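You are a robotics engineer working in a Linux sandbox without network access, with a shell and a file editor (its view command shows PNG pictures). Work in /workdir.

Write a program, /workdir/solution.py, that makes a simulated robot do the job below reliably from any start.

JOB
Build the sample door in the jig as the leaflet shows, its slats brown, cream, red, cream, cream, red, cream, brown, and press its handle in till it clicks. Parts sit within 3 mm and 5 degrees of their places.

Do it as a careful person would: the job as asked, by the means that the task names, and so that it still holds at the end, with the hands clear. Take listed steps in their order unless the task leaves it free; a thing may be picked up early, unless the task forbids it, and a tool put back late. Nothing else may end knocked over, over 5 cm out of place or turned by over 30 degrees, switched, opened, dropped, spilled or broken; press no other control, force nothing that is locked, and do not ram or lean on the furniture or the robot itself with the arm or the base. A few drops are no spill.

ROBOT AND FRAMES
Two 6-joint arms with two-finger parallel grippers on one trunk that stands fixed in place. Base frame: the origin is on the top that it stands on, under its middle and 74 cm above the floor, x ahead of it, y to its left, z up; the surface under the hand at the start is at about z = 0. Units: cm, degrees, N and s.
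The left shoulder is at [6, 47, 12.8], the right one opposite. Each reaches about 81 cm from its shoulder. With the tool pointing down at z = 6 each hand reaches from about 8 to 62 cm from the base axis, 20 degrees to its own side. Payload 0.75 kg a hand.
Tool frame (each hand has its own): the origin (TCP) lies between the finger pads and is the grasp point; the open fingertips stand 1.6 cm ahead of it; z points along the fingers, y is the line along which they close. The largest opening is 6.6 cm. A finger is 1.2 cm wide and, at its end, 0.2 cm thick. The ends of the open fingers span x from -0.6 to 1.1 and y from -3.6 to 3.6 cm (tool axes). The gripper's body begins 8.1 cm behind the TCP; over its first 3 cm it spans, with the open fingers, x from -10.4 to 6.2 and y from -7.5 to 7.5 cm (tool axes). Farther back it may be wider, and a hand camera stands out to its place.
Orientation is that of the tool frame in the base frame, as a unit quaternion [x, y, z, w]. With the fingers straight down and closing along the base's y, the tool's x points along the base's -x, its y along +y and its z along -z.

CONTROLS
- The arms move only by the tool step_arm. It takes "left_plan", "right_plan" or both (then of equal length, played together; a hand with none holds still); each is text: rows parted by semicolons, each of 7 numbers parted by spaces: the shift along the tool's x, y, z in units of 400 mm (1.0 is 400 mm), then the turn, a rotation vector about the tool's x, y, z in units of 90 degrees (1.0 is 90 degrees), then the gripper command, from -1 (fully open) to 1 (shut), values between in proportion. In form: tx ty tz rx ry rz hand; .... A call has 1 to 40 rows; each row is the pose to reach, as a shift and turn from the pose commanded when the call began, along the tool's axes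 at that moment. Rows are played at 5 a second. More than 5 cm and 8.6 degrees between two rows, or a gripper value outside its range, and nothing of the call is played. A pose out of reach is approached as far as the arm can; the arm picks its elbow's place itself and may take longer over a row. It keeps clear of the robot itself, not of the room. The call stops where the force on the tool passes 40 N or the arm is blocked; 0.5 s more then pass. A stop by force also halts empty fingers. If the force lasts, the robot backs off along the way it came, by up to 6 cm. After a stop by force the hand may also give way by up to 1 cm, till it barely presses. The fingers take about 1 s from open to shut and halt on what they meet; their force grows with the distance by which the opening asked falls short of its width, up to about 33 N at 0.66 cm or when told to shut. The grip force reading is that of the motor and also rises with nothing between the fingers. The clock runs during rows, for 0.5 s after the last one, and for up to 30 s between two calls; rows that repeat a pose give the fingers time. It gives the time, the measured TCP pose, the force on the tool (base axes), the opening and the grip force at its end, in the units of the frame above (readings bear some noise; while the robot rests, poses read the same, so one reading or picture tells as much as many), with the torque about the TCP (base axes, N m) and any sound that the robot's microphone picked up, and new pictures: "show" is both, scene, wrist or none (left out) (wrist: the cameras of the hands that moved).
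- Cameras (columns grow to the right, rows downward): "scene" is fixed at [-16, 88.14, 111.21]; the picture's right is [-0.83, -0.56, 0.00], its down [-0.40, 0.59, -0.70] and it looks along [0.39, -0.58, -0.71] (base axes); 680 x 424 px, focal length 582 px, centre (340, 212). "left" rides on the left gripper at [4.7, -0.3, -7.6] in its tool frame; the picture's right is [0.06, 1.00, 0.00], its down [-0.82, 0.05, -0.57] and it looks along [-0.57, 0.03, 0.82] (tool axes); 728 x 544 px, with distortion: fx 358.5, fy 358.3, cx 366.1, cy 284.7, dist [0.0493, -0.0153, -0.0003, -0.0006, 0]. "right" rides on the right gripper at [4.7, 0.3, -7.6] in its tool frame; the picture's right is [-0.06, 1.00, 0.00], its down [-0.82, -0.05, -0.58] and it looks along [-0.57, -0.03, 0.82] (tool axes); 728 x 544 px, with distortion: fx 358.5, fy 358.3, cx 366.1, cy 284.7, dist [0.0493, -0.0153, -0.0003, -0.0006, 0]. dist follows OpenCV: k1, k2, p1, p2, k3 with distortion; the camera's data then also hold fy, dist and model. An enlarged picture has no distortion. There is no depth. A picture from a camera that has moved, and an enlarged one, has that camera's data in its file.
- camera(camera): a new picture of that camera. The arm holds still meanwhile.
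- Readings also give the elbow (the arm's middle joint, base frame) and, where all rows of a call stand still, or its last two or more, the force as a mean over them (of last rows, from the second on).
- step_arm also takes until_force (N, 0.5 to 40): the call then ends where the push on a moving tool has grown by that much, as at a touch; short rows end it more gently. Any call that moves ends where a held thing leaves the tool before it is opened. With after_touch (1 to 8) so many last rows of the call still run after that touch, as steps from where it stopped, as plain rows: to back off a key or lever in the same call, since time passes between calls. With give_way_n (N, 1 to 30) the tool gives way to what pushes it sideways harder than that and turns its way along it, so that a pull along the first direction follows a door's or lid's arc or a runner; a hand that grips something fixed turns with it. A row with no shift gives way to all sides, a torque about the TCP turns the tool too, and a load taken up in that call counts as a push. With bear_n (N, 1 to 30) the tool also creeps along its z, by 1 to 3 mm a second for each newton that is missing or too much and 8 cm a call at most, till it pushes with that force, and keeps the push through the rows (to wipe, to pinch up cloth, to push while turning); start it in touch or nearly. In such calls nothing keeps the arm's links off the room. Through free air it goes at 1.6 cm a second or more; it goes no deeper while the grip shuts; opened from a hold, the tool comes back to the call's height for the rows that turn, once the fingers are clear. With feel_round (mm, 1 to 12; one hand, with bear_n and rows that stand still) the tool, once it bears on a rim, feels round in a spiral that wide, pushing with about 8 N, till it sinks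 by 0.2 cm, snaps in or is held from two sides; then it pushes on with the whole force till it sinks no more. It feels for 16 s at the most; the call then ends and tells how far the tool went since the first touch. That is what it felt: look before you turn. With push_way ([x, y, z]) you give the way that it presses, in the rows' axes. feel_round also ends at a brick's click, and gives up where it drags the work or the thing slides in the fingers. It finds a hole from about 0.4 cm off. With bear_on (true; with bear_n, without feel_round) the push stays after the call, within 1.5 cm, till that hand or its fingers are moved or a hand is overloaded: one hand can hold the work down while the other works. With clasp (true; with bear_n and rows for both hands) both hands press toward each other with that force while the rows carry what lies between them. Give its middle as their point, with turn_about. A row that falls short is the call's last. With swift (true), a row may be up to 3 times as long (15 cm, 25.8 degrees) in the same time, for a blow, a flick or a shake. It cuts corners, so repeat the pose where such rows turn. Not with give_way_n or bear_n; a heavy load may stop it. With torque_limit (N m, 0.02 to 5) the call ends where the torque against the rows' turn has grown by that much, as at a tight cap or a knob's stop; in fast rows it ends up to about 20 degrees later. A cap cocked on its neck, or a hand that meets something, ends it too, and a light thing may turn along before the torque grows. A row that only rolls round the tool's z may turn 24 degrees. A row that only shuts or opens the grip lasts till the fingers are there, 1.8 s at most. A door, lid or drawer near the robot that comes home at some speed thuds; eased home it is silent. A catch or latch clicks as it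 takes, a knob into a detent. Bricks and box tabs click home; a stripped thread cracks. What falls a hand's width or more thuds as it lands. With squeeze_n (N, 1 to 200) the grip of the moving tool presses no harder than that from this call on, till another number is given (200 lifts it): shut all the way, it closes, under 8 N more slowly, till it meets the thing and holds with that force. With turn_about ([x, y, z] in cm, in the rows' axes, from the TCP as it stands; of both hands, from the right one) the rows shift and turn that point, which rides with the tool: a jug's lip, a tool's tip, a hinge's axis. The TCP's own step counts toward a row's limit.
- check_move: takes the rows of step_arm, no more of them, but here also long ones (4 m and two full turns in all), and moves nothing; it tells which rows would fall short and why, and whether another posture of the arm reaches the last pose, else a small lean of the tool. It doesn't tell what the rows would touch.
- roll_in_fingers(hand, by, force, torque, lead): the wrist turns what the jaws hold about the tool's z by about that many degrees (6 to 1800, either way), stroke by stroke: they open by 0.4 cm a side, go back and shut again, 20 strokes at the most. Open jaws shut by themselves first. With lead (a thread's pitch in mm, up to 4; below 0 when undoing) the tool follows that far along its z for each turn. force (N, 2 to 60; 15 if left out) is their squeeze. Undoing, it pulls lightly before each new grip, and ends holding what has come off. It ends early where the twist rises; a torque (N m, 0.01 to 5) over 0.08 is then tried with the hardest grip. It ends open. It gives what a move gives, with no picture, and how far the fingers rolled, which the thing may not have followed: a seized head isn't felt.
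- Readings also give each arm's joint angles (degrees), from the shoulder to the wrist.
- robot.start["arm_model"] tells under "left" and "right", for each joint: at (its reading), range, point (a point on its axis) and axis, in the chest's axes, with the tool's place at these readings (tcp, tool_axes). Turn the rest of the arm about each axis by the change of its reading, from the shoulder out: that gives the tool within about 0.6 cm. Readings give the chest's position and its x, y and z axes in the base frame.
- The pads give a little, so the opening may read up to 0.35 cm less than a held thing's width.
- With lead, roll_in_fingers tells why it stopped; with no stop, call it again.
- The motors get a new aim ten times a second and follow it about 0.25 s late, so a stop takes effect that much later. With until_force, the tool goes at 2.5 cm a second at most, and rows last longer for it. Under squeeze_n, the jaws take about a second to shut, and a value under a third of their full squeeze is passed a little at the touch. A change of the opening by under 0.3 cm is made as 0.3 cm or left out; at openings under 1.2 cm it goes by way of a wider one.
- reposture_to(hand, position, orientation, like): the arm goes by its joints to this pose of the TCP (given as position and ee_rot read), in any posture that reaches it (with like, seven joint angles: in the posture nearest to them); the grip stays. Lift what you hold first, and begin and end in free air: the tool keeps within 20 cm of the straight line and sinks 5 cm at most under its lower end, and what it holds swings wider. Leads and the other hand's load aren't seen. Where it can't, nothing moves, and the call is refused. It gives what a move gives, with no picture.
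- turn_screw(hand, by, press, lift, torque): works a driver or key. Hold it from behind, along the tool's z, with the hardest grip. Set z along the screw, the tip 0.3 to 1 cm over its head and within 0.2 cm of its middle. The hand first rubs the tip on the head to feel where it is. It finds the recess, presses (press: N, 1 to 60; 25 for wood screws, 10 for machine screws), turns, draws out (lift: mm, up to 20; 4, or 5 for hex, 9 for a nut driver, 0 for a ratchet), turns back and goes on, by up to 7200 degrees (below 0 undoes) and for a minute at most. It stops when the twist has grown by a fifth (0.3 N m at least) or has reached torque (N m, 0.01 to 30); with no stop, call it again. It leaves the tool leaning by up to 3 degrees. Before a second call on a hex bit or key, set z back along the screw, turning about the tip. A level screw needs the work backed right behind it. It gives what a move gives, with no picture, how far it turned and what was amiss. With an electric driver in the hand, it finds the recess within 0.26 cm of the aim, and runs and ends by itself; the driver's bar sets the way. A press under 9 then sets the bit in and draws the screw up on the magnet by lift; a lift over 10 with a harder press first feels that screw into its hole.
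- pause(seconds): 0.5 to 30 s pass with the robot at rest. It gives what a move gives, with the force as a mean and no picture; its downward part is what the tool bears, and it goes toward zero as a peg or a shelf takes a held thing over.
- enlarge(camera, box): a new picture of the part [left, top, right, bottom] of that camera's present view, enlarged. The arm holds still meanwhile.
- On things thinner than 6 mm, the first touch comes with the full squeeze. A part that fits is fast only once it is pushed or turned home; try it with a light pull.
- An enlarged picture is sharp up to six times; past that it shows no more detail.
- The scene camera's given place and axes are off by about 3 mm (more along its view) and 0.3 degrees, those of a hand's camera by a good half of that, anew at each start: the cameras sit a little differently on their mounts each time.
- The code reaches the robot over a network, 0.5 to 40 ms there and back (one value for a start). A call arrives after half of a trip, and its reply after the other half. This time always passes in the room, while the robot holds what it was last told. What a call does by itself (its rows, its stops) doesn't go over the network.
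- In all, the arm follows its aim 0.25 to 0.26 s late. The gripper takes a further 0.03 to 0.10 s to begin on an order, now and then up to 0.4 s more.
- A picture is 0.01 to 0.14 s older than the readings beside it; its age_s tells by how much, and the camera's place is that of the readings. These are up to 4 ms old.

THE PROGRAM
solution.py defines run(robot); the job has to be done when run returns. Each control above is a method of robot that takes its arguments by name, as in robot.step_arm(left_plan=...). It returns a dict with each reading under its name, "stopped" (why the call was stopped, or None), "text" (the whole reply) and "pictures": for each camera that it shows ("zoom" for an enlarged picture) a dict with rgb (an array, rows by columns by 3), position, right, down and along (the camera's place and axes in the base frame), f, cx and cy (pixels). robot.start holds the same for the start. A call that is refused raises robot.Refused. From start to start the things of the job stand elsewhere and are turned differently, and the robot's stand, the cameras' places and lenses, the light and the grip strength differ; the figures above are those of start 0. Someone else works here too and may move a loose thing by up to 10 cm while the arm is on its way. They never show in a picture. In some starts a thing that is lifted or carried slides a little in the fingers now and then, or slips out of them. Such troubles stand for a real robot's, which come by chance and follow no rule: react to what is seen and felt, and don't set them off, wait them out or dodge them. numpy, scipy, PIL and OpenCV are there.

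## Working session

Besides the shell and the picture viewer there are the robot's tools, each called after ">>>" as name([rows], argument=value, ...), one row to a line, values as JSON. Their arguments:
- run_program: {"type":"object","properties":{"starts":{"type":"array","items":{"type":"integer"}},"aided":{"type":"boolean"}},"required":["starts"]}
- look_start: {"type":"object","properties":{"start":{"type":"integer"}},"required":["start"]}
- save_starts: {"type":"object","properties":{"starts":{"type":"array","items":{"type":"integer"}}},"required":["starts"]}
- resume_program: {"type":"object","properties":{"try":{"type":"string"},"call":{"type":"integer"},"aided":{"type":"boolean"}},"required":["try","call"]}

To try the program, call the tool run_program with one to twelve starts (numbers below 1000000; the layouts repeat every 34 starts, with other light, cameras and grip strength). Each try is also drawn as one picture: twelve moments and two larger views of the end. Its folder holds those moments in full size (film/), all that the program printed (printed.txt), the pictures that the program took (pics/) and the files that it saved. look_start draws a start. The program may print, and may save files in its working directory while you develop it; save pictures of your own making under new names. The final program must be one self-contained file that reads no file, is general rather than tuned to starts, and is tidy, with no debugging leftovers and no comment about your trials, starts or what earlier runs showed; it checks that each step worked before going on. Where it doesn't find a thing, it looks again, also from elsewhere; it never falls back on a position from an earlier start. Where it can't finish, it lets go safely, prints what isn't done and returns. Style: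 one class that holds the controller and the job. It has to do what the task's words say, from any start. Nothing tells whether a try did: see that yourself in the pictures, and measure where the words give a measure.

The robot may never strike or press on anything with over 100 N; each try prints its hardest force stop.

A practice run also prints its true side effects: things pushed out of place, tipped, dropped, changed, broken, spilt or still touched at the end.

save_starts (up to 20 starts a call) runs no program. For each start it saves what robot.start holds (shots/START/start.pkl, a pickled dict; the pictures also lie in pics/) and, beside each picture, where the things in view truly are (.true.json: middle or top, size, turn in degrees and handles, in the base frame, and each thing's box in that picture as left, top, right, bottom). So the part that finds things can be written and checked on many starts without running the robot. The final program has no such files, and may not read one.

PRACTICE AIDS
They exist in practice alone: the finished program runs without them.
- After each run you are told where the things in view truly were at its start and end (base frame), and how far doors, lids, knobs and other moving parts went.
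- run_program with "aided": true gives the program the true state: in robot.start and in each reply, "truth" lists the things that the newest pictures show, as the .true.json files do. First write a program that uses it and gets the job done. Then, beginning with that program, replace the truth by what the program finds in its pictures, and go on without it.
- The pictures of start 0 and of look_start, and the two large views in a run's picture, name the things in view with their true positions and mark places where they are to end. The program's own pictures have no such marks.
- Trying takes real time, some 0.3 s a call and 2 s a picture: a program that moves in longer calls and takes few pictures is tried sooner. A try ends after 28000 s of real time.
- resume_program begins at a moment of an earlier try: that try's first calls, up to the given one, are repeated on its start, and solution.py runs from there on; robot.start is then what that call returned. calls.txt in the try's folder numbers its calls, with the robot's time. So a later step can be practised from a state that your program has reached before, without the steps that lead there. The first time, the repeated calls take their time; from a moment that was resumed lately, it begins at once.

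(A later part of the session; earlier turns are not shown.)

```bash
cd /workdir; sed -n 420,1020p solution.py
```

```text
# ---------------------------------------------------------------- fitting shapes to pictures

def view_of(picture):
    tone = cv2.GaussianBlur(16 * np.sqrt(picture["rgb"].astype(np.float32)), (0, 0), 0.7)
    lens = picture.get("dist")
    return Record(tone=tone, size=np.array(tone.shape[1::-1]), screens=[],
                  pose=frame(picture["position"], [picture[axis] for axis in ("right", "down", "along")]),
                  focal=np.array([picture["f"], picture.get("fy", picture["f"])]),
                  centre=np.array([picture["cx"], picture["cy"]]) - 0.5, lens=np.zeros(4) if lens is None else lens[:4])


def project(view, points, pose=None):
    """The pixels of points; those behind the camera land far outside the picture."""
    local = carry(inverse(view.pose if pose is None else pose), points)
    x, y = np.moveaxis(local[..., :2] / np.maximum(local[..., 2:], 0.5), -1, 0)
    k1, k2, p1, p2 = view.lens
    r = np.minimum(x * x + y * y, 2.5)
    scale = 1 + k1 * r + k2 * r * r
    bent = np.stack([x * scale + 2 * p1 * x * y + p2 * (r + 2 * x * x),
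                     y * scale + 2 * p2 * x * y + p1 * (r + 2 * y * y)], -1)
    return np.where(local[..., 2:] > 0.5, bent * view.focal + view.centre, -1e4)


def in_picture(view, pixels, border=3):
    return ((pixels > border) & (pixels < view.size - border)).all(-1)


def sample(image, pixels):
    places = pixels.reshape(len(pixels), -1, 2).astype(np.float32)
    values = cv2.remap(image, places, None, cv2.INTER_LINEAR, borderMode=cv2.BORDER_REPLICATE)
    return values.reshape(*pixels.shape[:-1], -1)


def screens_of(view, bodies):
    return solids([(view.pose @ T, boxes) for T, boxes in view.screens] + [(b.pose, b.shape.boxes) for b in bodies])


def freedom(movers, about, spread):
    """Lets views and bodies move together in the frame about, by six standard deviations or a matrix root."""
    root = np.diag(spread)[:, np.nonzero(spread)[0]] if np.ndim(spread) == 1 else spread
    return Record(movers=movers, about=about.copy(), root=np.array(root, float))


def visible_sites(view, bodies, others, freedoms):
    """The edge pieces that a view should show, and how each freedom moves them across themselves, in pixels."""
    packed, rows = screens_of(view, bodies + others), []
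    for number, body in enumerate(bodies):
        sites, R = body.shape.sites, body.pose[:3, :3]
        middle, half = carry(body.pose, sites.middle), sites.half @ R.T
        ends = np.stack([middle - half, middle + half])
        pixels = project(view, ends)
        seen = in_picture(view, pixels).all(0) & (length(pixels[1] - pixels[0]) > 1.5)
        for end in ends:
            seen[seen] = ~hidden(packed, (end + 0.06 * sites.out @ R.T)[seen], view.pose[:3, 3])
        middle, along = middle[seen], (pixels[1] - pixels[0])[seen] / 2
        pixel, normal = project(view, middle), unit(along[:, ::-1] * (-1, 1))
        pull = np.stack([((project(view, middle + 1e-3 * e) - pixel) * normal).sum(-1) * 1e3 for e in np.eye(3)], -1)
        slopes = []
        for free in freedoms:
            sign = any(m is body for m in free.movers) - any(m is view for m in free.movers)
            twist = np.radians(np.cross(middle - free.about[:3, 3], pull))
            slopes.append(sign * np.hstack([pull @ free.about[:3, :3], twist @ free.about[:3, :3]]) @ free.root)
        rows.append((pixel, along, normal, np.hstack(slopes), length(pull), sites.edge[seen] + 1000 * number))
    return Record(**dict(zip(("pixel", "along", "normal", "slope", "scale", "edge"), map(np.concatenate, zip(*rows)))))


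def edge_strength(view, sites, offsets):
    """The colour step across each site at these offsets, with only its peaks kept apart, in units of the noise."""
    line = sites.pixel[:, None] + np.linspace(-1, 1, 7)[:, None] * sites.along[:, None]
    across = offsets[:, None] * sites.normal[:, None]
    sides = [sample(view.tone, line[:, None] + (across + side * sites.normal[:, None])[:, :, None]).mean(2)
             for side in (-0.75, 0.75)]
    strength = length(sides[1] - sides[0]) / view.noise
    peak = np.zeros(strength.shape, bool)
    peak[:, 1:-1] = (strength[:, 1:-1] >= strength[:, 2:]) & (strength[:, 1:-1] > strength[:, :-2])
    return strength, peak & in_picture(view, sites.pixel[:, None] + across, 1)


def edge_candidates(view, sites):
    """For each edge of the shapes, the straight lines in the picture that it may be."""
    reach = int(np.clip(3 * length(sites.slope).max(), 5, 70))
    strength, peak = edge_strength(view, sites, np.arange(-reach, reach + 1.0))
    evidence = np.where(peak, np.clip(np.log(strength / 2.5 + 1e-6), -0.5, 1.6), -0.5)
    evidence = np.maximum(evidence, maximum_filter(evidence, (1, 3)) * 0.8 - 0.1)
    evidence = np.pad(evidence, ((0, 0), (reach + 2, reach + 2)), constant_values=-0.5)
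    lines = []
    for edge in np.unique(sites.edge):
        index = np.nonzero(sites.edge == edge)[0]
        slope, run = sites.slope[index[[0, -1]]], length(sites.pixel[index] - sites.pixel[index[0]])
        spread, swing = length(slope.mean(0)) + 1, length(slope[1] - slope[0]) / 2 + 0.3
        limits = np.minimum([3 * spread, 3 * swing], reach).astype(int)
        offset, tilt = np.meshgrid(*[np.arange(-limit, limit + 1) for limit in limits])
        place = offset[..., None] + tilt[..., None] * (2 * run / max(run[-1], 1e-6) - 1)
        score = evidence[index, np.rint(place).astype(int) + 2 * reach + 2].sum(-1) * 2.2 / len(index) ** 0.5
        rank = score - 0.5 * (offset / spread) ** 2 - 0.5 * (tilt / swing) ** 2
        good = (rank == maximum_filter(rank, (5, 3))) & (score > 0.7)
        best = np.argsort(-rank[good])[:7]
        if len(best):
            lines.append(Record(slope=slope, ends=np.stack([offset - tilt, offset + tilt], -1)[good][best],
                                score=score[good][best], noise=0.9 + 0.03 * spread + 0.015 * sites.scale[index].mean()))
    return lines


def best_match(lines, start, width=150):
    """Beam search for the choice of lines that one motion explains best."""
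    mean, spread, score = -start[None], np.eye(len(start))[None], np.zeros(1)
    for line in sorted(lines, key=lambda line: -line.score.max()):
        cross = spread @ line.slope.T
        weight = inverse(line.slope @ cross + line.noise ** 2 * np.eye(2))
        miss = line.ends - (mean @ line.slope.T)[:, None]
        gain = (line.score - 0.5 * (miss @ weight * miss).sum(-1)
                + 0.5 * np.log(np.linalg.det(weight) * line.noise ** 4)[:, None])
        sure = (np.linalg.det(weight) * line.noise ** 4 > 0.1) & (gain.max(1) > 0)
        options = score[:, None] + np.c_[np.where(sure, -1e3, 0), np.where(gain > -4, gain, -1e3)]
        keep = np.argsort(-options.ravel())[:width]
        parent, choice = np.divmod(keep[options.ravel()[keep] > options.max() - 40], options.shape[1])
        blend = (cross @ weight)[parent] * (choice > 0)[:, None, None]
        mean = mean[parent] + (blend @ miss[parent, choice - 1][..., None])[..., 0]
        spread, score = spread[parent] - blend @ np.swapaxes(cross[parent], 1, 2), options[parent, choice]
    return start + mean[0]


def fit_edges(views, bodies, others, freedoms):
    """Moves views and bodies, as their freedoms allow, till the bodies' edges lie on those in the pictures.

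    The other bodies only hide edges. Each body gets the number of its pieces of edge that were in view and the
    share of them that was found; each freedom gets its step and the covariance that is left of that step.
    """
    starts = {id(mover): (mover, mover.pose.copy()) for free in freedoms for mover in free.movers}
    cuts = np.cumsum([0] + [free.root.shape[1] for free in freedoms])
    state = np.zeros(cuts[-1])
    offsets = np.arange(-4, 4.1, 0.5)
    for view in views:
        view.noise = max(1.0, np.median(length(view.tone[::5, 2::5] - view.tone[::5, :-2:5])) * 0.5)
    for tolerance in (None, None, 1.5, 1.0, 0.7, 0.7):
        sights = [(view, visible_sites(view, bodies, others, freedoms)) for view in views]
        sights = [(view, sites) for view, sites in sights if len(sites.edge)]
        if tolerance is None:
            state = best_match([line for sight in sights for line in edge_candidates(*sight)], state)
        else:
            normal, pull, tally = np.eye(len(state)), -state, np.zeros((2, len(bodies)))
            for view, sites in sights:
                strength, peak = edge_strength(view, sites, offsets)
                noise = tolerance * (0.8 + 0.01 * sites.scale)
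                near = peak * np.minimum(strength, 8) / (1 + (offsets / noise[:, None]) ** 2)
                pick = np.clip(near.argmax(1), 1, len(offsets) - 2)
                low, top, high = (strength[np.arange(len(pick)), pick + k] for k in (-1, 0, 1))
                miss = offsets[pick] + np.clip(0.25 * (low - high) / np.minimum(low - 2 * top + high, -1e-6), -0.5, 0.5)
                real = np.clip(top / 3 - 0.6, 0, 1) * peak.any(1)
                weight = real / (noise ** 2 + miss ** 2)
                normal += sites.slope.T @ (sites.slope * weight[:, None])
                pull += sites.slope.T @ (weight * miss)
                found = (real > 0.3) & (abs(miss) < 2 * noise)
                tally += [np.bincount(sites.edge // 1000, w, len(bodies)) for w in (None, found)]
            state = state + np.linalg.solve(normal, pull)
        for mover, pose in starts.values():
            mover.pose = pose
        for free, a, b in zip(freedoms, cuts, cuts[1:]):
            free.step = free.root @ state[a:b]
            for mover in free.movers:
                mover.pose = free.about @ pose_of(free.step) @ inverse(free.about) @ mover.pose
    for free, a, b in zip(freedoms, cuts, cuts[1:]):
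        free.left = free.root @ inverse(normal)[a:b, a:b] @ free.root.T
    for body, shown, found in zip(bodies, *tally):
        body.shown, body.found = shown, found / max(shown, 1)


# ---------------------------------------------------------------- finding things in a picture

EDGE_BINS = 12
# How much lighter, redder and yellower than the bench each stuff looks, as logarithms.
TINTS = {
    "bench": box((-1.2, 0.17), (-0.09, 0.055), 0.13),
    "cream": box((0.11, 1), (-0.17, 0.08), (-0.11, 0.3)),
    "red": box((-1.5, 0.2), (0.28, 1), (-0.2, 0.4)),
    "brown": box((-2, -0.2), (0.05, 0.28), (-0.2, 0.2)),
    "oak": box((-1.3, -0.04), (0.025, 0.22), (-0.2, 0.17)),
    "brass": box(3, (-0.3, 0.6), (0.25, 3)),
    "green": box((-1.3, 0.2), (-0.7, -0.16), 0.3),
    "paper": box((-0.45, 1.5), (-0.3, 0.02), (-0.7, -0.1)),
}
STUFFS = {"slat": ("cream", "red", "brown"), "rail": ("oak",), "slotted rail": ("oak",), "stile": ("oak",),
          "handle": ("brass",), "stand": ("green",), "jig": ("green",), "leaflet": ("paper",)}


def on_level(view, pixels, height):
    """The points at this height that the pixels show; rays that never get there land far away."""
    matrix = np.array([[view.focal[0], 0, view.centre[0]], [0, view.focal[1], view.centre[1]], [0, 0, 1]])
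    flat = cv2.undistortPoints(pixels.reshape(-1, 1, 2).astype(float), matrix, np.array(view.lens, float))[:, 0]
    rays = (np.c_[flat, np.ones(len(flat))] @ view.pose[:3, :3].T).reshape(pixels.shape[:-1] + (3,))
    return view.pose[:3, 3] + rays * (height - view.pose[2, 3]) / np.minimum(rays[..., 2:], -1e-3)


def on_bench(points):
    return (abs(points[..., :2] - (28, 0)) < (42, 62)).all(-1)


def tints_of(view, bench):
    """How much lighter, redder and yellower each pixel is than the bench around it; bench marks every fourth pixel."""
    red, green, blue = np.moveaxis(2 * np.log(view.tone + 8), -1, 0)
    tints = np.dstack([green, red - green, green - blue])
    coarse, unclipped = tints[2::4, 2::4], view.tone[2::4, 2::4, 0] < 252
    wooden = bench & unclipped & (coarse[..., 1] > 0.02) & (coarse[..., 2] > 0.03)
    base = np.zeros_like(coarse) + np.median(coarse[wooden] if wooden.any() else coarse.reshape(-1, 3), 0)
    for spread, dark, light in ((16, -0.6, 0.4), (9, -0.3, 0.2), (6, -0.17, 0.12)):
        off = coarse - base
        off[..., 1:] *= unclipped[..., None]
        plain = bench & (abs(off[..., 1:]) < (0.04, 0.08)).all(-1) & (off[..., 0] > dark) & (off[..., 0] < light)
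        sums = np.dstack([off, np.ones_like(off[..., 0])]) * plain[..., None]
        near, wide = (cv2.GaussianBlur(sums, (0, 0), s) for s in (spread, 20))
        base += np.dstack([near[..., :1] / (near[..., 3:] + 0.02), wide[..., 1:3] / (wide[..., 3:] + 0.02)])
    tints -= cv2.resize(base, view.size)
    tints[..., 1] = np.where(view.tone[..., 0] < 252, tints[..., 1], np.maximum(tints[..., 1], 0))
    return tints


def likeness(tints, stuff):
    """From 1 where the tints lie well within those of this stuff to -1 where they lie well outside."""
    low, high = TINTS[stuff]
    return np.clip((np.minimum(tints - low, high - tints) / (0.08, 0.025, 0.05)).min(-1), -1, 1)


def look_up(view, points):
    x, y = np.moveaxis(np.rint(project(view, points)).clip(0, view.size - 1).astype(int), -1, 0)
    return view.tints[y, x], view.free[y, x]


def hollow_score(view, model, poses):
    """From 1 where a shape's slot or groove shows dark between its lips to -1 where it should show and doesn't."""
    spots = [(x, y, model.half[2]) for y in (0, -0.6, 0.6) for x in np.linspace(-0.9, 0.9, 8) * model.hollow]
    tints, seen = (a.reshape(len(poses), 3, 8, -1) for a in look_up(view, carry(poses, spots)))
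    darker = tints[:, 1:, :, 0].min(1) - tints[:, 0, :, 0]
    facing = unit(carry(inverse(poses), view.pose[None, :3, 3]))[:, 0, 2]
    return (np.clip(darker / 0.12 - 1, -1, 1) * seen.all((1, 3))).mean(1) * np.clip(facing / 0.25 - 0.6, 0, 1)


def shows_slot(view, pose):
    """Whether a close view shows the slot, a narrow stripe, in the top of a rail; None if it doesn't tell."""
    spots = carry(pose, [(x, y, 1.5) for y in np.linspace(-0.6, 0.6, 13) for x in np.linspace(-2.7, 2.7, 10)])
    pixels, eye = project(view, spots), view.pose[:3, 3]
    seen = (in_picture(view, pixels) & ~hidden(screens_of(view, []), spots, eye)).reshape(13, -1).all(0)
    if seen.sum() < 3 or unit(eye - pose[:3, 3]) @ pose[:3, 2] < 0.3:
        return None
    tones = sample(view.tone, pixels.reshape(13, -1, 2))[:, seen]
    middle = tones[4:-4]
    contrast = np.median(((middle - tones[:-8]) * (middle - tones[8:])).sum(-1) / (middle ** 2).sum(-1), 1).max()
    return True if contrast > 0.075 ** 2 else False if contrast < 0.045 ** 2 else None


def outline_score(view, model, stuffs, poses):
    """For poses of a shape: how well the picture bears them out, the stuff that fits best and the share in view."""
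    sites = model.sites
    middle, half, out = sites.middle[sites.convex], sites.half[sites.convex], sites.out[sites.convex]
    facing = unit(carry(inverse(poses), view.pose[None, :3, 3]) - middle) * out
    which, site = np.nonzero(facing.max(-1) > 0)
    front, back = facing[which, site].max(-1), facing[which, site].min(-1)
< truncated lines 257-315 >
...] else ():
            first, share = on_level(view, segments[:, 0], start[2]), np.ones(len(segments))
            for _ in range(3):
                height = start[2] + np.minimum(share, 1)[:, None] * (stop[2] - start[2])
                run = on_level(view, segments[:, 1], height) - first
                share = length(run) / length(stop - start)
            found = shift(*first.T) @ turn("z", heading_of(run) - heading_of(stop - start)) @ shift(*-start)
            poses.append(found[(share > 0.2) & (share < 1.15) & on_bench(found[:, :3, 3])])
    return np.concatenate(poses)


def polish(view, kind, rest, poses, random):
    """Moves places on the bench to where the picture bears a resting thing out best; gives them as sightings."""
    model, stuffs, sway = SHAPES[kind], STUFFS[kind], (np.arange(24) % 2)[:, None]
    for scale in (1, 0.6, 0.3, 0.15):
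        along, across, angle = random.normal(0, scale, (3, 24, len(poses))) * (np.arange(24) > 0)[:, None]
        tries = poses @ shift(1.6 * along * (1 - 0.8 * sway), 0.25 * across * sway, 0) @ turn("z", 1.5 * angle * sway)
        rated = [a.reshape(24, -1) for a in outline_score(view, model, stuffs, tries.reshape(-1, 4, 4) @ rest)]
        best = (rated[0] + 0.3 * np.minimum(rated[2], 0.6)).argmax(0)
        poses, scores, choices, shares = (a[best, np.arange(len(poses))] for a in (tries, *rated))
    ranks = scores + 0.6 * shares - 0.005 * length(poses[:, :3, 3] - view.pose[:3, 3])
    return [Record(kind=kind, shape=model, pose=pose @ rest, stuff=stuffs[choice], score=score, share=share, rank=rank,
                   inspected=False, examined=False)
            for pose, choice, score, share, rank in zip(poses, choices, scores, shares, ranks)]


def search(view, kind, rest, random, count=20):
    """The likely sightings of a resting thing in a prepared view."""
    poses, best = guesses(view, SHAPES[kind], rest) if len(view.segments) else [], []
    if len(poses):
        top, seen = look_up(view, carry(poses @ rest, top_of(SHAPES[kind], rest)[::4]))
        poses = poses[np.max([((likeness(top, stuff) > 0) * seen).sum(1) for stuff in STUFFS[kind]], 0) >= 2]
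    if len(poses):
        score, _, share = outline_score(view, SHAPES[kind], STUFFS[kind], poses @ rest)
        rank = score + 0.3 * np.minimum(share, 0.6)
        while len(best) < count and rank.max() > 0.25:
            best.append(poses[rank.argmax()])
            near = inverse(best[-1]) @ poses
            rank[(abs(near[:, :2, 3]) < (3, 0.5)).all(1) & (near[:, 0, 0] > 0.995)] = -np.inf
    return polish(view, kind, rest, np.array(best), random) if best else []


def covered(view, thing, others):
    """The share of a thing's top that lies, in the picture, within the other things."""
    if not others:
        return 0.0
    eye, spots = view.pose[:3, 3], carry(thing.pose, top_of(thing.shape, thing.pose))
    beyond = eye + (spots - eye) * (1 + 8 / length(spots - eye))[:, None]
    return hidden(solids([(other.pose, other.shape.bounds + [[-0.2], [0.2]]) for other in others]), beyond, eye).mean()


def overlap(view, thing, other):
    return max(covered(view, thing, [other]), covered(view, other, [thing]))


# ---------------------------------------------------------------- the controller and the job

# What may be amiss in an arm, as standard deviations: its foot, its camera's mount, and for each joint an offset,
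# a give under load and a wave. The first three numbers place both arms against the jig.
ARM_DOUBT = np.r_[0.25, 0.25, 0.2, 0.2, 0.2, 0.2, 0.17, 0.17, 0.2, 0.2, 0.2, 0.2,
                  1.5, 1.5, 1.5, 3, 3, 3, 0, 0.1, 0.1, 0.7, 0.7, 0.7, [0.25] * 12]
DOUBT = np.r_[2, 2, 4, ARM_DOUBT, ARM_DOUBT]
CAMERA_DOUBT = np.array([0.12, 0.12, 0.12, 0.15, 0.15, 0.15])
JOINT_WEIGHT = np.array([1.3, 1.2, 1.0, 0.5, 0.6, 0.35])
FRICTION, SAG = np.array([0.13, 0.6, 0.42, 0.17, 0.17, 0.15]), 0.14
BENCH = np.stack(np.meshgrid(np.arange(-6, 70, 3.0), np.arange(-60, 58, 3.0), 0, indexing="ij"), -1)[:, :, 0]
PARKED = {hand: np.array([0.0, -25, 105, 0, 100, 0]) for hand in HANDS}


class Setback(Exception):
    """A step didn't work out; the job goes on from what is then seen."""


class Stuck(Exception):
    """The job can't go on."""


class DoorBuilder:
    def __init__(self, robot):
        self.robot, self.reading = robot, robot.start
        self.random = np.random.default_rng(1)
        self.errors, self.doubt = np.zeros(len(DOUBT)), np.diag(DOUBT ** 2)
        self.arms = {}
        for hand in HANDS:
            tool, lens = self.read_pose(hand), view_of(robot.start["pictures"][hand])
            self.arms[hand] = Record(aim=tool, adrift=True, goal=self.read_joints(hand), way=np.zeros(6),
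                                     trim=np.zeros(6), opening=OPEN, held=None,
                                     mount=inverse(tool) @ lens.pose, lens=lens)
        self.jig, self.loose, self.built, self.confirmed, self.clicked = None, [], [], 0, False
        self.fixtures, self.unseen, self.surveyed = {}, np.ones(BENCH.shape[:2]), False
        self.disturbed, self.failed_grasps = False, []

    # ------------------------------------------------------------ where the arms truly are

    def read_pose(self, hand):
        return frame(self.reading[hand + "_position"], Rotation.from_quat(self.reading[hand + "_ee_rot"]).as_matrix().T)

    def read_joints(self, hand):
        return joints_for(shoulder_of(hand), self.read_pose(hand))

    def width(self, hand):
        return self.reading[hand + "_grip_width"]

    def span(self, hand):
        """The opening that the fingers have or are about to get, whichever is wider."""
        return max(self.width(hand), self.arms[hand].opening)

    def arm_errors(self, hand, errors=None):
        errors = self.errors if errors is None else errors
        first = 3 + len(ARM_DOUBT) * HANDS.index(hand)
        return errors[..., first:first + len(ARM_DOUBT)].reshape(errors.shape[:-1] + (-1, 6)).swapaxes(0, -2)

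    def shoulder(self, hand, errors=None):
        x, y, angle = (self.errors if errors is None else errors)[..., :3].T
        common = shift(36 + x, y, 0) @ turn("z", angle) @ shift(-36, 0, 0)
        return common @ shoulder_of(hand) @ pose_of(self.arm_errors(hand, errors)[0])

    def bend(self, hand, read, errors=None):
        """By how much the joints truly differ from their readings."""
        offset, give, sine, cosine = self.arm_errors(hand, errors)[2:]
        return offset + give * gravity_load(read) + sine * np.sin(np.radians(read)) + cosine * np.cos(np.radians(read))

    def mount(self, hand, errors=None):
        return self.arms[hand].mount @ pose_of(self.arm_errors(hand, errors)[1])

    def camera_pose(self, hand, read, errors=None):
        joints = read + self.bend(hand, read, errors)
        return link_poses(self.shoulder(hand, errors), joints)[2] @ self.mount(hand, errors)

    def joints(self, hand):
        read = self.read_joints(hand)
        return read + self.bend(hand, read)

    def tool(self, hand):
        return link_poses(self.shoulder(hand), self.joints(hand))[2]

    def solve(self, hand, tools):
        return joints_for(self.shoulder(hand), tools)

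    def take_picture(self, hand, points=None):
        """A picture from a hand; with points, enlarged to just hold them."""
        if points is None:
            picture = self.robot.camera(camera=hand)["pictures"][hand]
        else:
            lens = self.arms[hand].lens
            pixels = project(lens, points, self.tool(hand) @ self.mount(hand)).clip(0, lens.size)
            half = lens.size * np.clip((np.ptp(pixels, axis=0) / lens.size).max() / 2, 0.12, 0.5)
            middle = ((pixels.min(0) + pixels.max(0)) / 2).clip(half, lens.size - half)
            window = np.rint(np.r_[middle - half, middle + half]).astype(int).tolist()
            picture = self.robot.enlarge(camera=hand, box=window)["pictures"]["zoom"]
        view = view_of(picture)
        view.hand, view.read = hand, joints_for(shoulder_of(hand), view.pose @ inverse(self.arms[hand].mount))
        view.pose = self.camera_pose(hand, view.read)
        view.screens = self.screens(hand, view.pose)
        return view

    def screens(self, hand, camera):
        """The robot's own boxes, a little larger, as seen from a camera."""
        pad = np.array([[-1] * 3, [1] * 3])
        own, opening = self.arm_boxes(hand), self.width(hand) + (0.42 if self.arms[hand].held else 0)
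        return ([(inverse(self.mount(hand)), finger_boxes(opening) + 0.06 * pad)]
                + [(inverse(camera) @ T, boxes + 0.2 * pad)
                   for T, boxes in own[:2] + self.arm_boxes(OTHER[hand]) + [(np.eye(4), FURNITURE)]])

    def camera_freedom(self, view, riders=()):
        """Puts a view where the arm's model has it, and gives the freedom that the model leaves it."""
        view.pose = self.camera_pose(view.hand, view.read)
        nudged = self.camera_pose(view.hand, view.read, self.errors + 0.01 * np.eye(len(DOUBT)))
        slope = step_of(inverse(view.pose) @ nudged).T / 0.01
        spread = slope @ self.doubt @ slope.T
        spread += np.diag(CAMERA_DOUBT ** 2 + 0.003 * np.diag(spread))
        free = freedom([view, *riders], view.pose, np.linalg.cholesky(spread))
        free.slope = slope
        return free

    def learn(self, free):
        """Improves the arm's model by what a fit has found out about its camera."""
        spread = free.root @ free.root.T
        gain = self.doubt @ free.slope.T @ inverse(spread)
        self.errors = self.errors + gain @ free.step
        self.doubt = self.doubt - gain @ (spread - free.left) @ gain.T

    # ------------------------------------------------------------ keeping clear

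    def arm_boxes(self, hand, joints=None, opening=None):
        upper, fore, tool = link_poses(self.shoulder(hand), self.joints(hand) if joints is None else joints)
        fingers = finger_boxes(self.width(hand) if opening is None else opening)
        return [(upper, UPPER_ARM_BOXES), (fore, FOREARM_BOXES), (tool, HAND_BOXES), (tool, fingers)]

    def fixed(self):
        return [self.jig, *self.fixtures.values(), *self.built]

    def things(self):
        return self.fixed() + self.loose

    def room(self, without=()):
        """Everything that stands in the arms' way, as pairs of a pose and boxes."""
        pairs = [(np.eye(4), TABLE), (np.eye(4), FURNITURE)]
        leaflet = self.fixtures.get("leaflet")
        if leaflet:
            wall = box((leaflet.pose[0, 3] + 19, 150), 150, (0, 150))
            pairs += [(leaflet.pose, box(22, (0, 15), (0, 30))), (np.eye(4), wall)]
        else:
            pairs += [(np.eye(4), UNSEEN_BACK)]
        pairs += [(self.jig.pose, JIG_HULL)] if self.jig else [(np.eye(4), box(70, 40, (0, 8)))]
        things = self.loose + self.built + [thing for thing in self.fixtures.values() if thing is not leaflet]
        return pairs + [(thing.pose, thing.shape.bounds) for thing in things if not among(thing, without)]

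    def other_arm(self, hand):
        other = OTHER[hand]
        held = self.arms[other].held
        return self.arm_boxes(other) + ([(self.tool(other) @ held.grasp, held.shape.bounds)] if held else [])

    def gap_meter(self, hand, pairs, opening=None, held=None):
        """A function that gives, for rows of joint angles, how far the arm and its load stay from the boxes."""
        packed, shoulder = solids(pairs), self.shoulder(hand)
        tool = [ARM_SPHERES[2], finger_spheres(self.span(hand) if opening is None else opening)]
        if held is not None:
            tool.append(np.c_[carry(held.grasp, held.shape.spheres[:, :3]), held.shape.spheres[:, 3]])
        spheres = ARM_SPHERES[:2] + [np.vstack(tool)]
        radii = np.concatenate([s[:, 3] for s in spheres])

        def gaps(joints):
            links = link_poses(shoulder, np.reshape(joints, (-1, 6)))
            return gap_to(packed, np.concatenate([carry(T, s[:, :3]) for T, s in zip(links, spheres)], 1), radii)
        return gaps

    def gap_to_other(self, hand, joints=None):
        """How near an arm and its load come to the other arm, now or in these rows of joint angles."""
        gaps = self.gap_meter(hand, self.other_arm(hand), held=self.arms[hand].held)
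        return gaps(self.joints(hand) if joints is None else joints).min()

    def find_path(self, hand, goal, tries=150):
        """Corners of a way in joint angles that keeps clear of everything, or None."""
        start, held = self.joints(hand), self.arms[hand].held
        meter = self.gap_meter(hand, self.room() + self.other_arm(hand), held=held)
        ends = np.array([start, goal])

        def gaps(joints):
            own = np.minimum(own_gap(joints), load_gap(joints, held) if held else np.inf)
            return np.minimum(meter(joints), own + 1.5)

        def cost(a, b):
            return length((a - b) * JOINT_WEIGHT)

        def clear(a, b):
            rows = np.linspace(a, b, 2 + int(cost(a, b) / 2.5))
            need = np.minimum(3.0, (end_gaps - 0.15 + 0.12 * cost(rows[:, None], ends)).min(1))
            return all((gaps(rows[k::4]) >= need[k::4]).all() for k in range(min(4, len(rows))))

        end_gaps = gaps(ends)
        if end_gaps[1] < -0.5:
            return None
        if clear(start, goal):
            return [start, goal]
        trees, found = [[[start]], [[goal]]], []
        for attempt in range(tries):
            side = attempt % 2
            branch = trees[side][int(len(trees[side]) * self.random.random() ** 3)]
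            node = branch[-1] + (ends[1 - side] - branch[-1]) * self.random.uniform(0, 0.6)
            node = np.clip(node + self.random.normal(0, 1, 6) * self.random.uniform(4, 20) / JOINT_WEIGHT
                           - (0, 8, 0, 0, 0, 0), *JOINT_RANGE)
            if gaps(node)[0] < 3 or not clear(branch[-1], node):
                continue
            trees[side].append(branch + [node])
            for twig in sorted(trees[1 - side], key=lambda twig: cost(twig[-1], node) + 15 * len(twig))[:2]:
                if clear(node, twig[-1]):
                    found.append((branch + [node] + twig[::-1])[::1 - 2 * side])
                    break
            if len(found) >= 4:
                break
        if not found:
            return None
        way = min(found, key=lambda way: sum(cost(a, b) + 8 for a, b in itertools.pairwise(way)))
        for k in list(range(len(way) - 2, 0, -1)):
            if clear(way[k - 1], way[k + 1]):
                del way[k]
        for k, share in itertools.product(range(1, len(way) - 1), (0.5, 0.3)):
            node = way[k] + share * ((way[k - 1] + way[k + 1]) / 2 - way[k])
            if clear(way[k - 1], node) and clear(node, way[k + 1]):
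                way[k] = node
        return way

    # ------------------------------------------------------------ moving

    def send(self, hand, aims):
        """Plays these aims as rows, with more rows where they lie far apart. True if nothing cut it short."""
```

```bash
cd /workdir; cat dev/pics.py | head -40; ls runs/051_start118/pics | grep png | sed -n '470,530p' | tr '\n' ' '; ls runs/051_start118/pics | grep png | wc -l; ls runs/051_start118/pics | grep png | sort -n | sed -n '270,345p' | tr '\n' ' '
```

```text
import sys; sys.path.insert(0,'/workdir/dev')
from ck import *
run=sys.argv[1]; P=pictures(run); want=[int(a) for a in sys.argv[3:]]
if len(want)==2 and want[1]<0: want=[n for n in P if want[0]<=n<=-want[1]]
ims=[]
for n in want:
    h,f=P[n]; im=cv2.resize(cv2.imread(f),(480,360)); cv2.putText(im,f'{n} {h}',(2,14),0,.5,(0,0,0),3); cv2.putText(im,f'{n} {h}',(2,14),0,.5,(0,255,255),1); ims.append(im)
c=3 if len(ims)<=9 else 4
while len(ims)%c: ims.append(0*ims[0])
cv2.imwrite(sys.argv[2],np.vstack([np.hstack(ims[i:i+c]) for i in range(0,len(ims),c)])); print(want)
669_right.png 674_right.png 676_zoom.png 682_zoom.png 688_left.png 691_left.png 695_right.png 696_left.png 698_right.png 699_left.png 709_right.png 712_zoom.png 713_right.png 716_zoom.png 717_right.png 719_zoom.png 720_right.png 725_right.png 727_zoom.png 733_zoom.png 740_right.png 744_right.png 748_left.png 749_right.png 751_left.png 752_right.png 759_left.png 762_zoom.png 763_left.png 766_zoom.png 767_left.png 769_zoom.png 770_left.png 775_left.png 778_zoom.png 783_zoom.png 790_right.png 796_right.png 798_right.png 800_right.png 802_right.png 804_right.png 806_right.png 808_left.png 810_left.png 812_right.png 814_right.png 816_left.png 818_right.png 821_right.png 823_left.png 825_right.png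 827_right.png 829_left.png 831_left.png 833_right.png 835_right.png 837_right.png 839_right.png 841_left.png 843_left.png 603
818_right.png 821_right.png 823_left.png 825_right.png 827_right.png 829_left.png 831_left.png 833_right.png 835_right.png 837_right.png 839_right.png 841_left.png 843_left.png 845_right.png 847_right.png 849_left.png 852_left.png 854_right.png 856_right.png 858_left.png 860_left.png 862_right.png 864_right.png 866_right.png 868_left.png 871_right.png 873_left.png 875_right.png 877_left.png 879_left.png 882_left.png 884_right.png 886_right.png 888_left.png 890_right.png 892_left.png 894_right.png 896_left.png 898_left.png 901_right.png 904_right.png 906_right.png 908_left.png 910_right.png 912_left.png 915_right.png 918_left.png 920_left.png 922_left.png 924_left.png 926_right.png 928_left.png 930_left.png 932_right.png 934_left.png 936_left.png 938_right.png 941_right.png 943_left.png 945_left.png 947_right.png 950_left.png 952_right.png 954_right.png 956_left.png 958_right.png 960_left.png 962_left.png 964_left.png 966_right.png 968_left.png 970_right.png 972_left.png 974_right.png 976_right.png 978_right.png 
```

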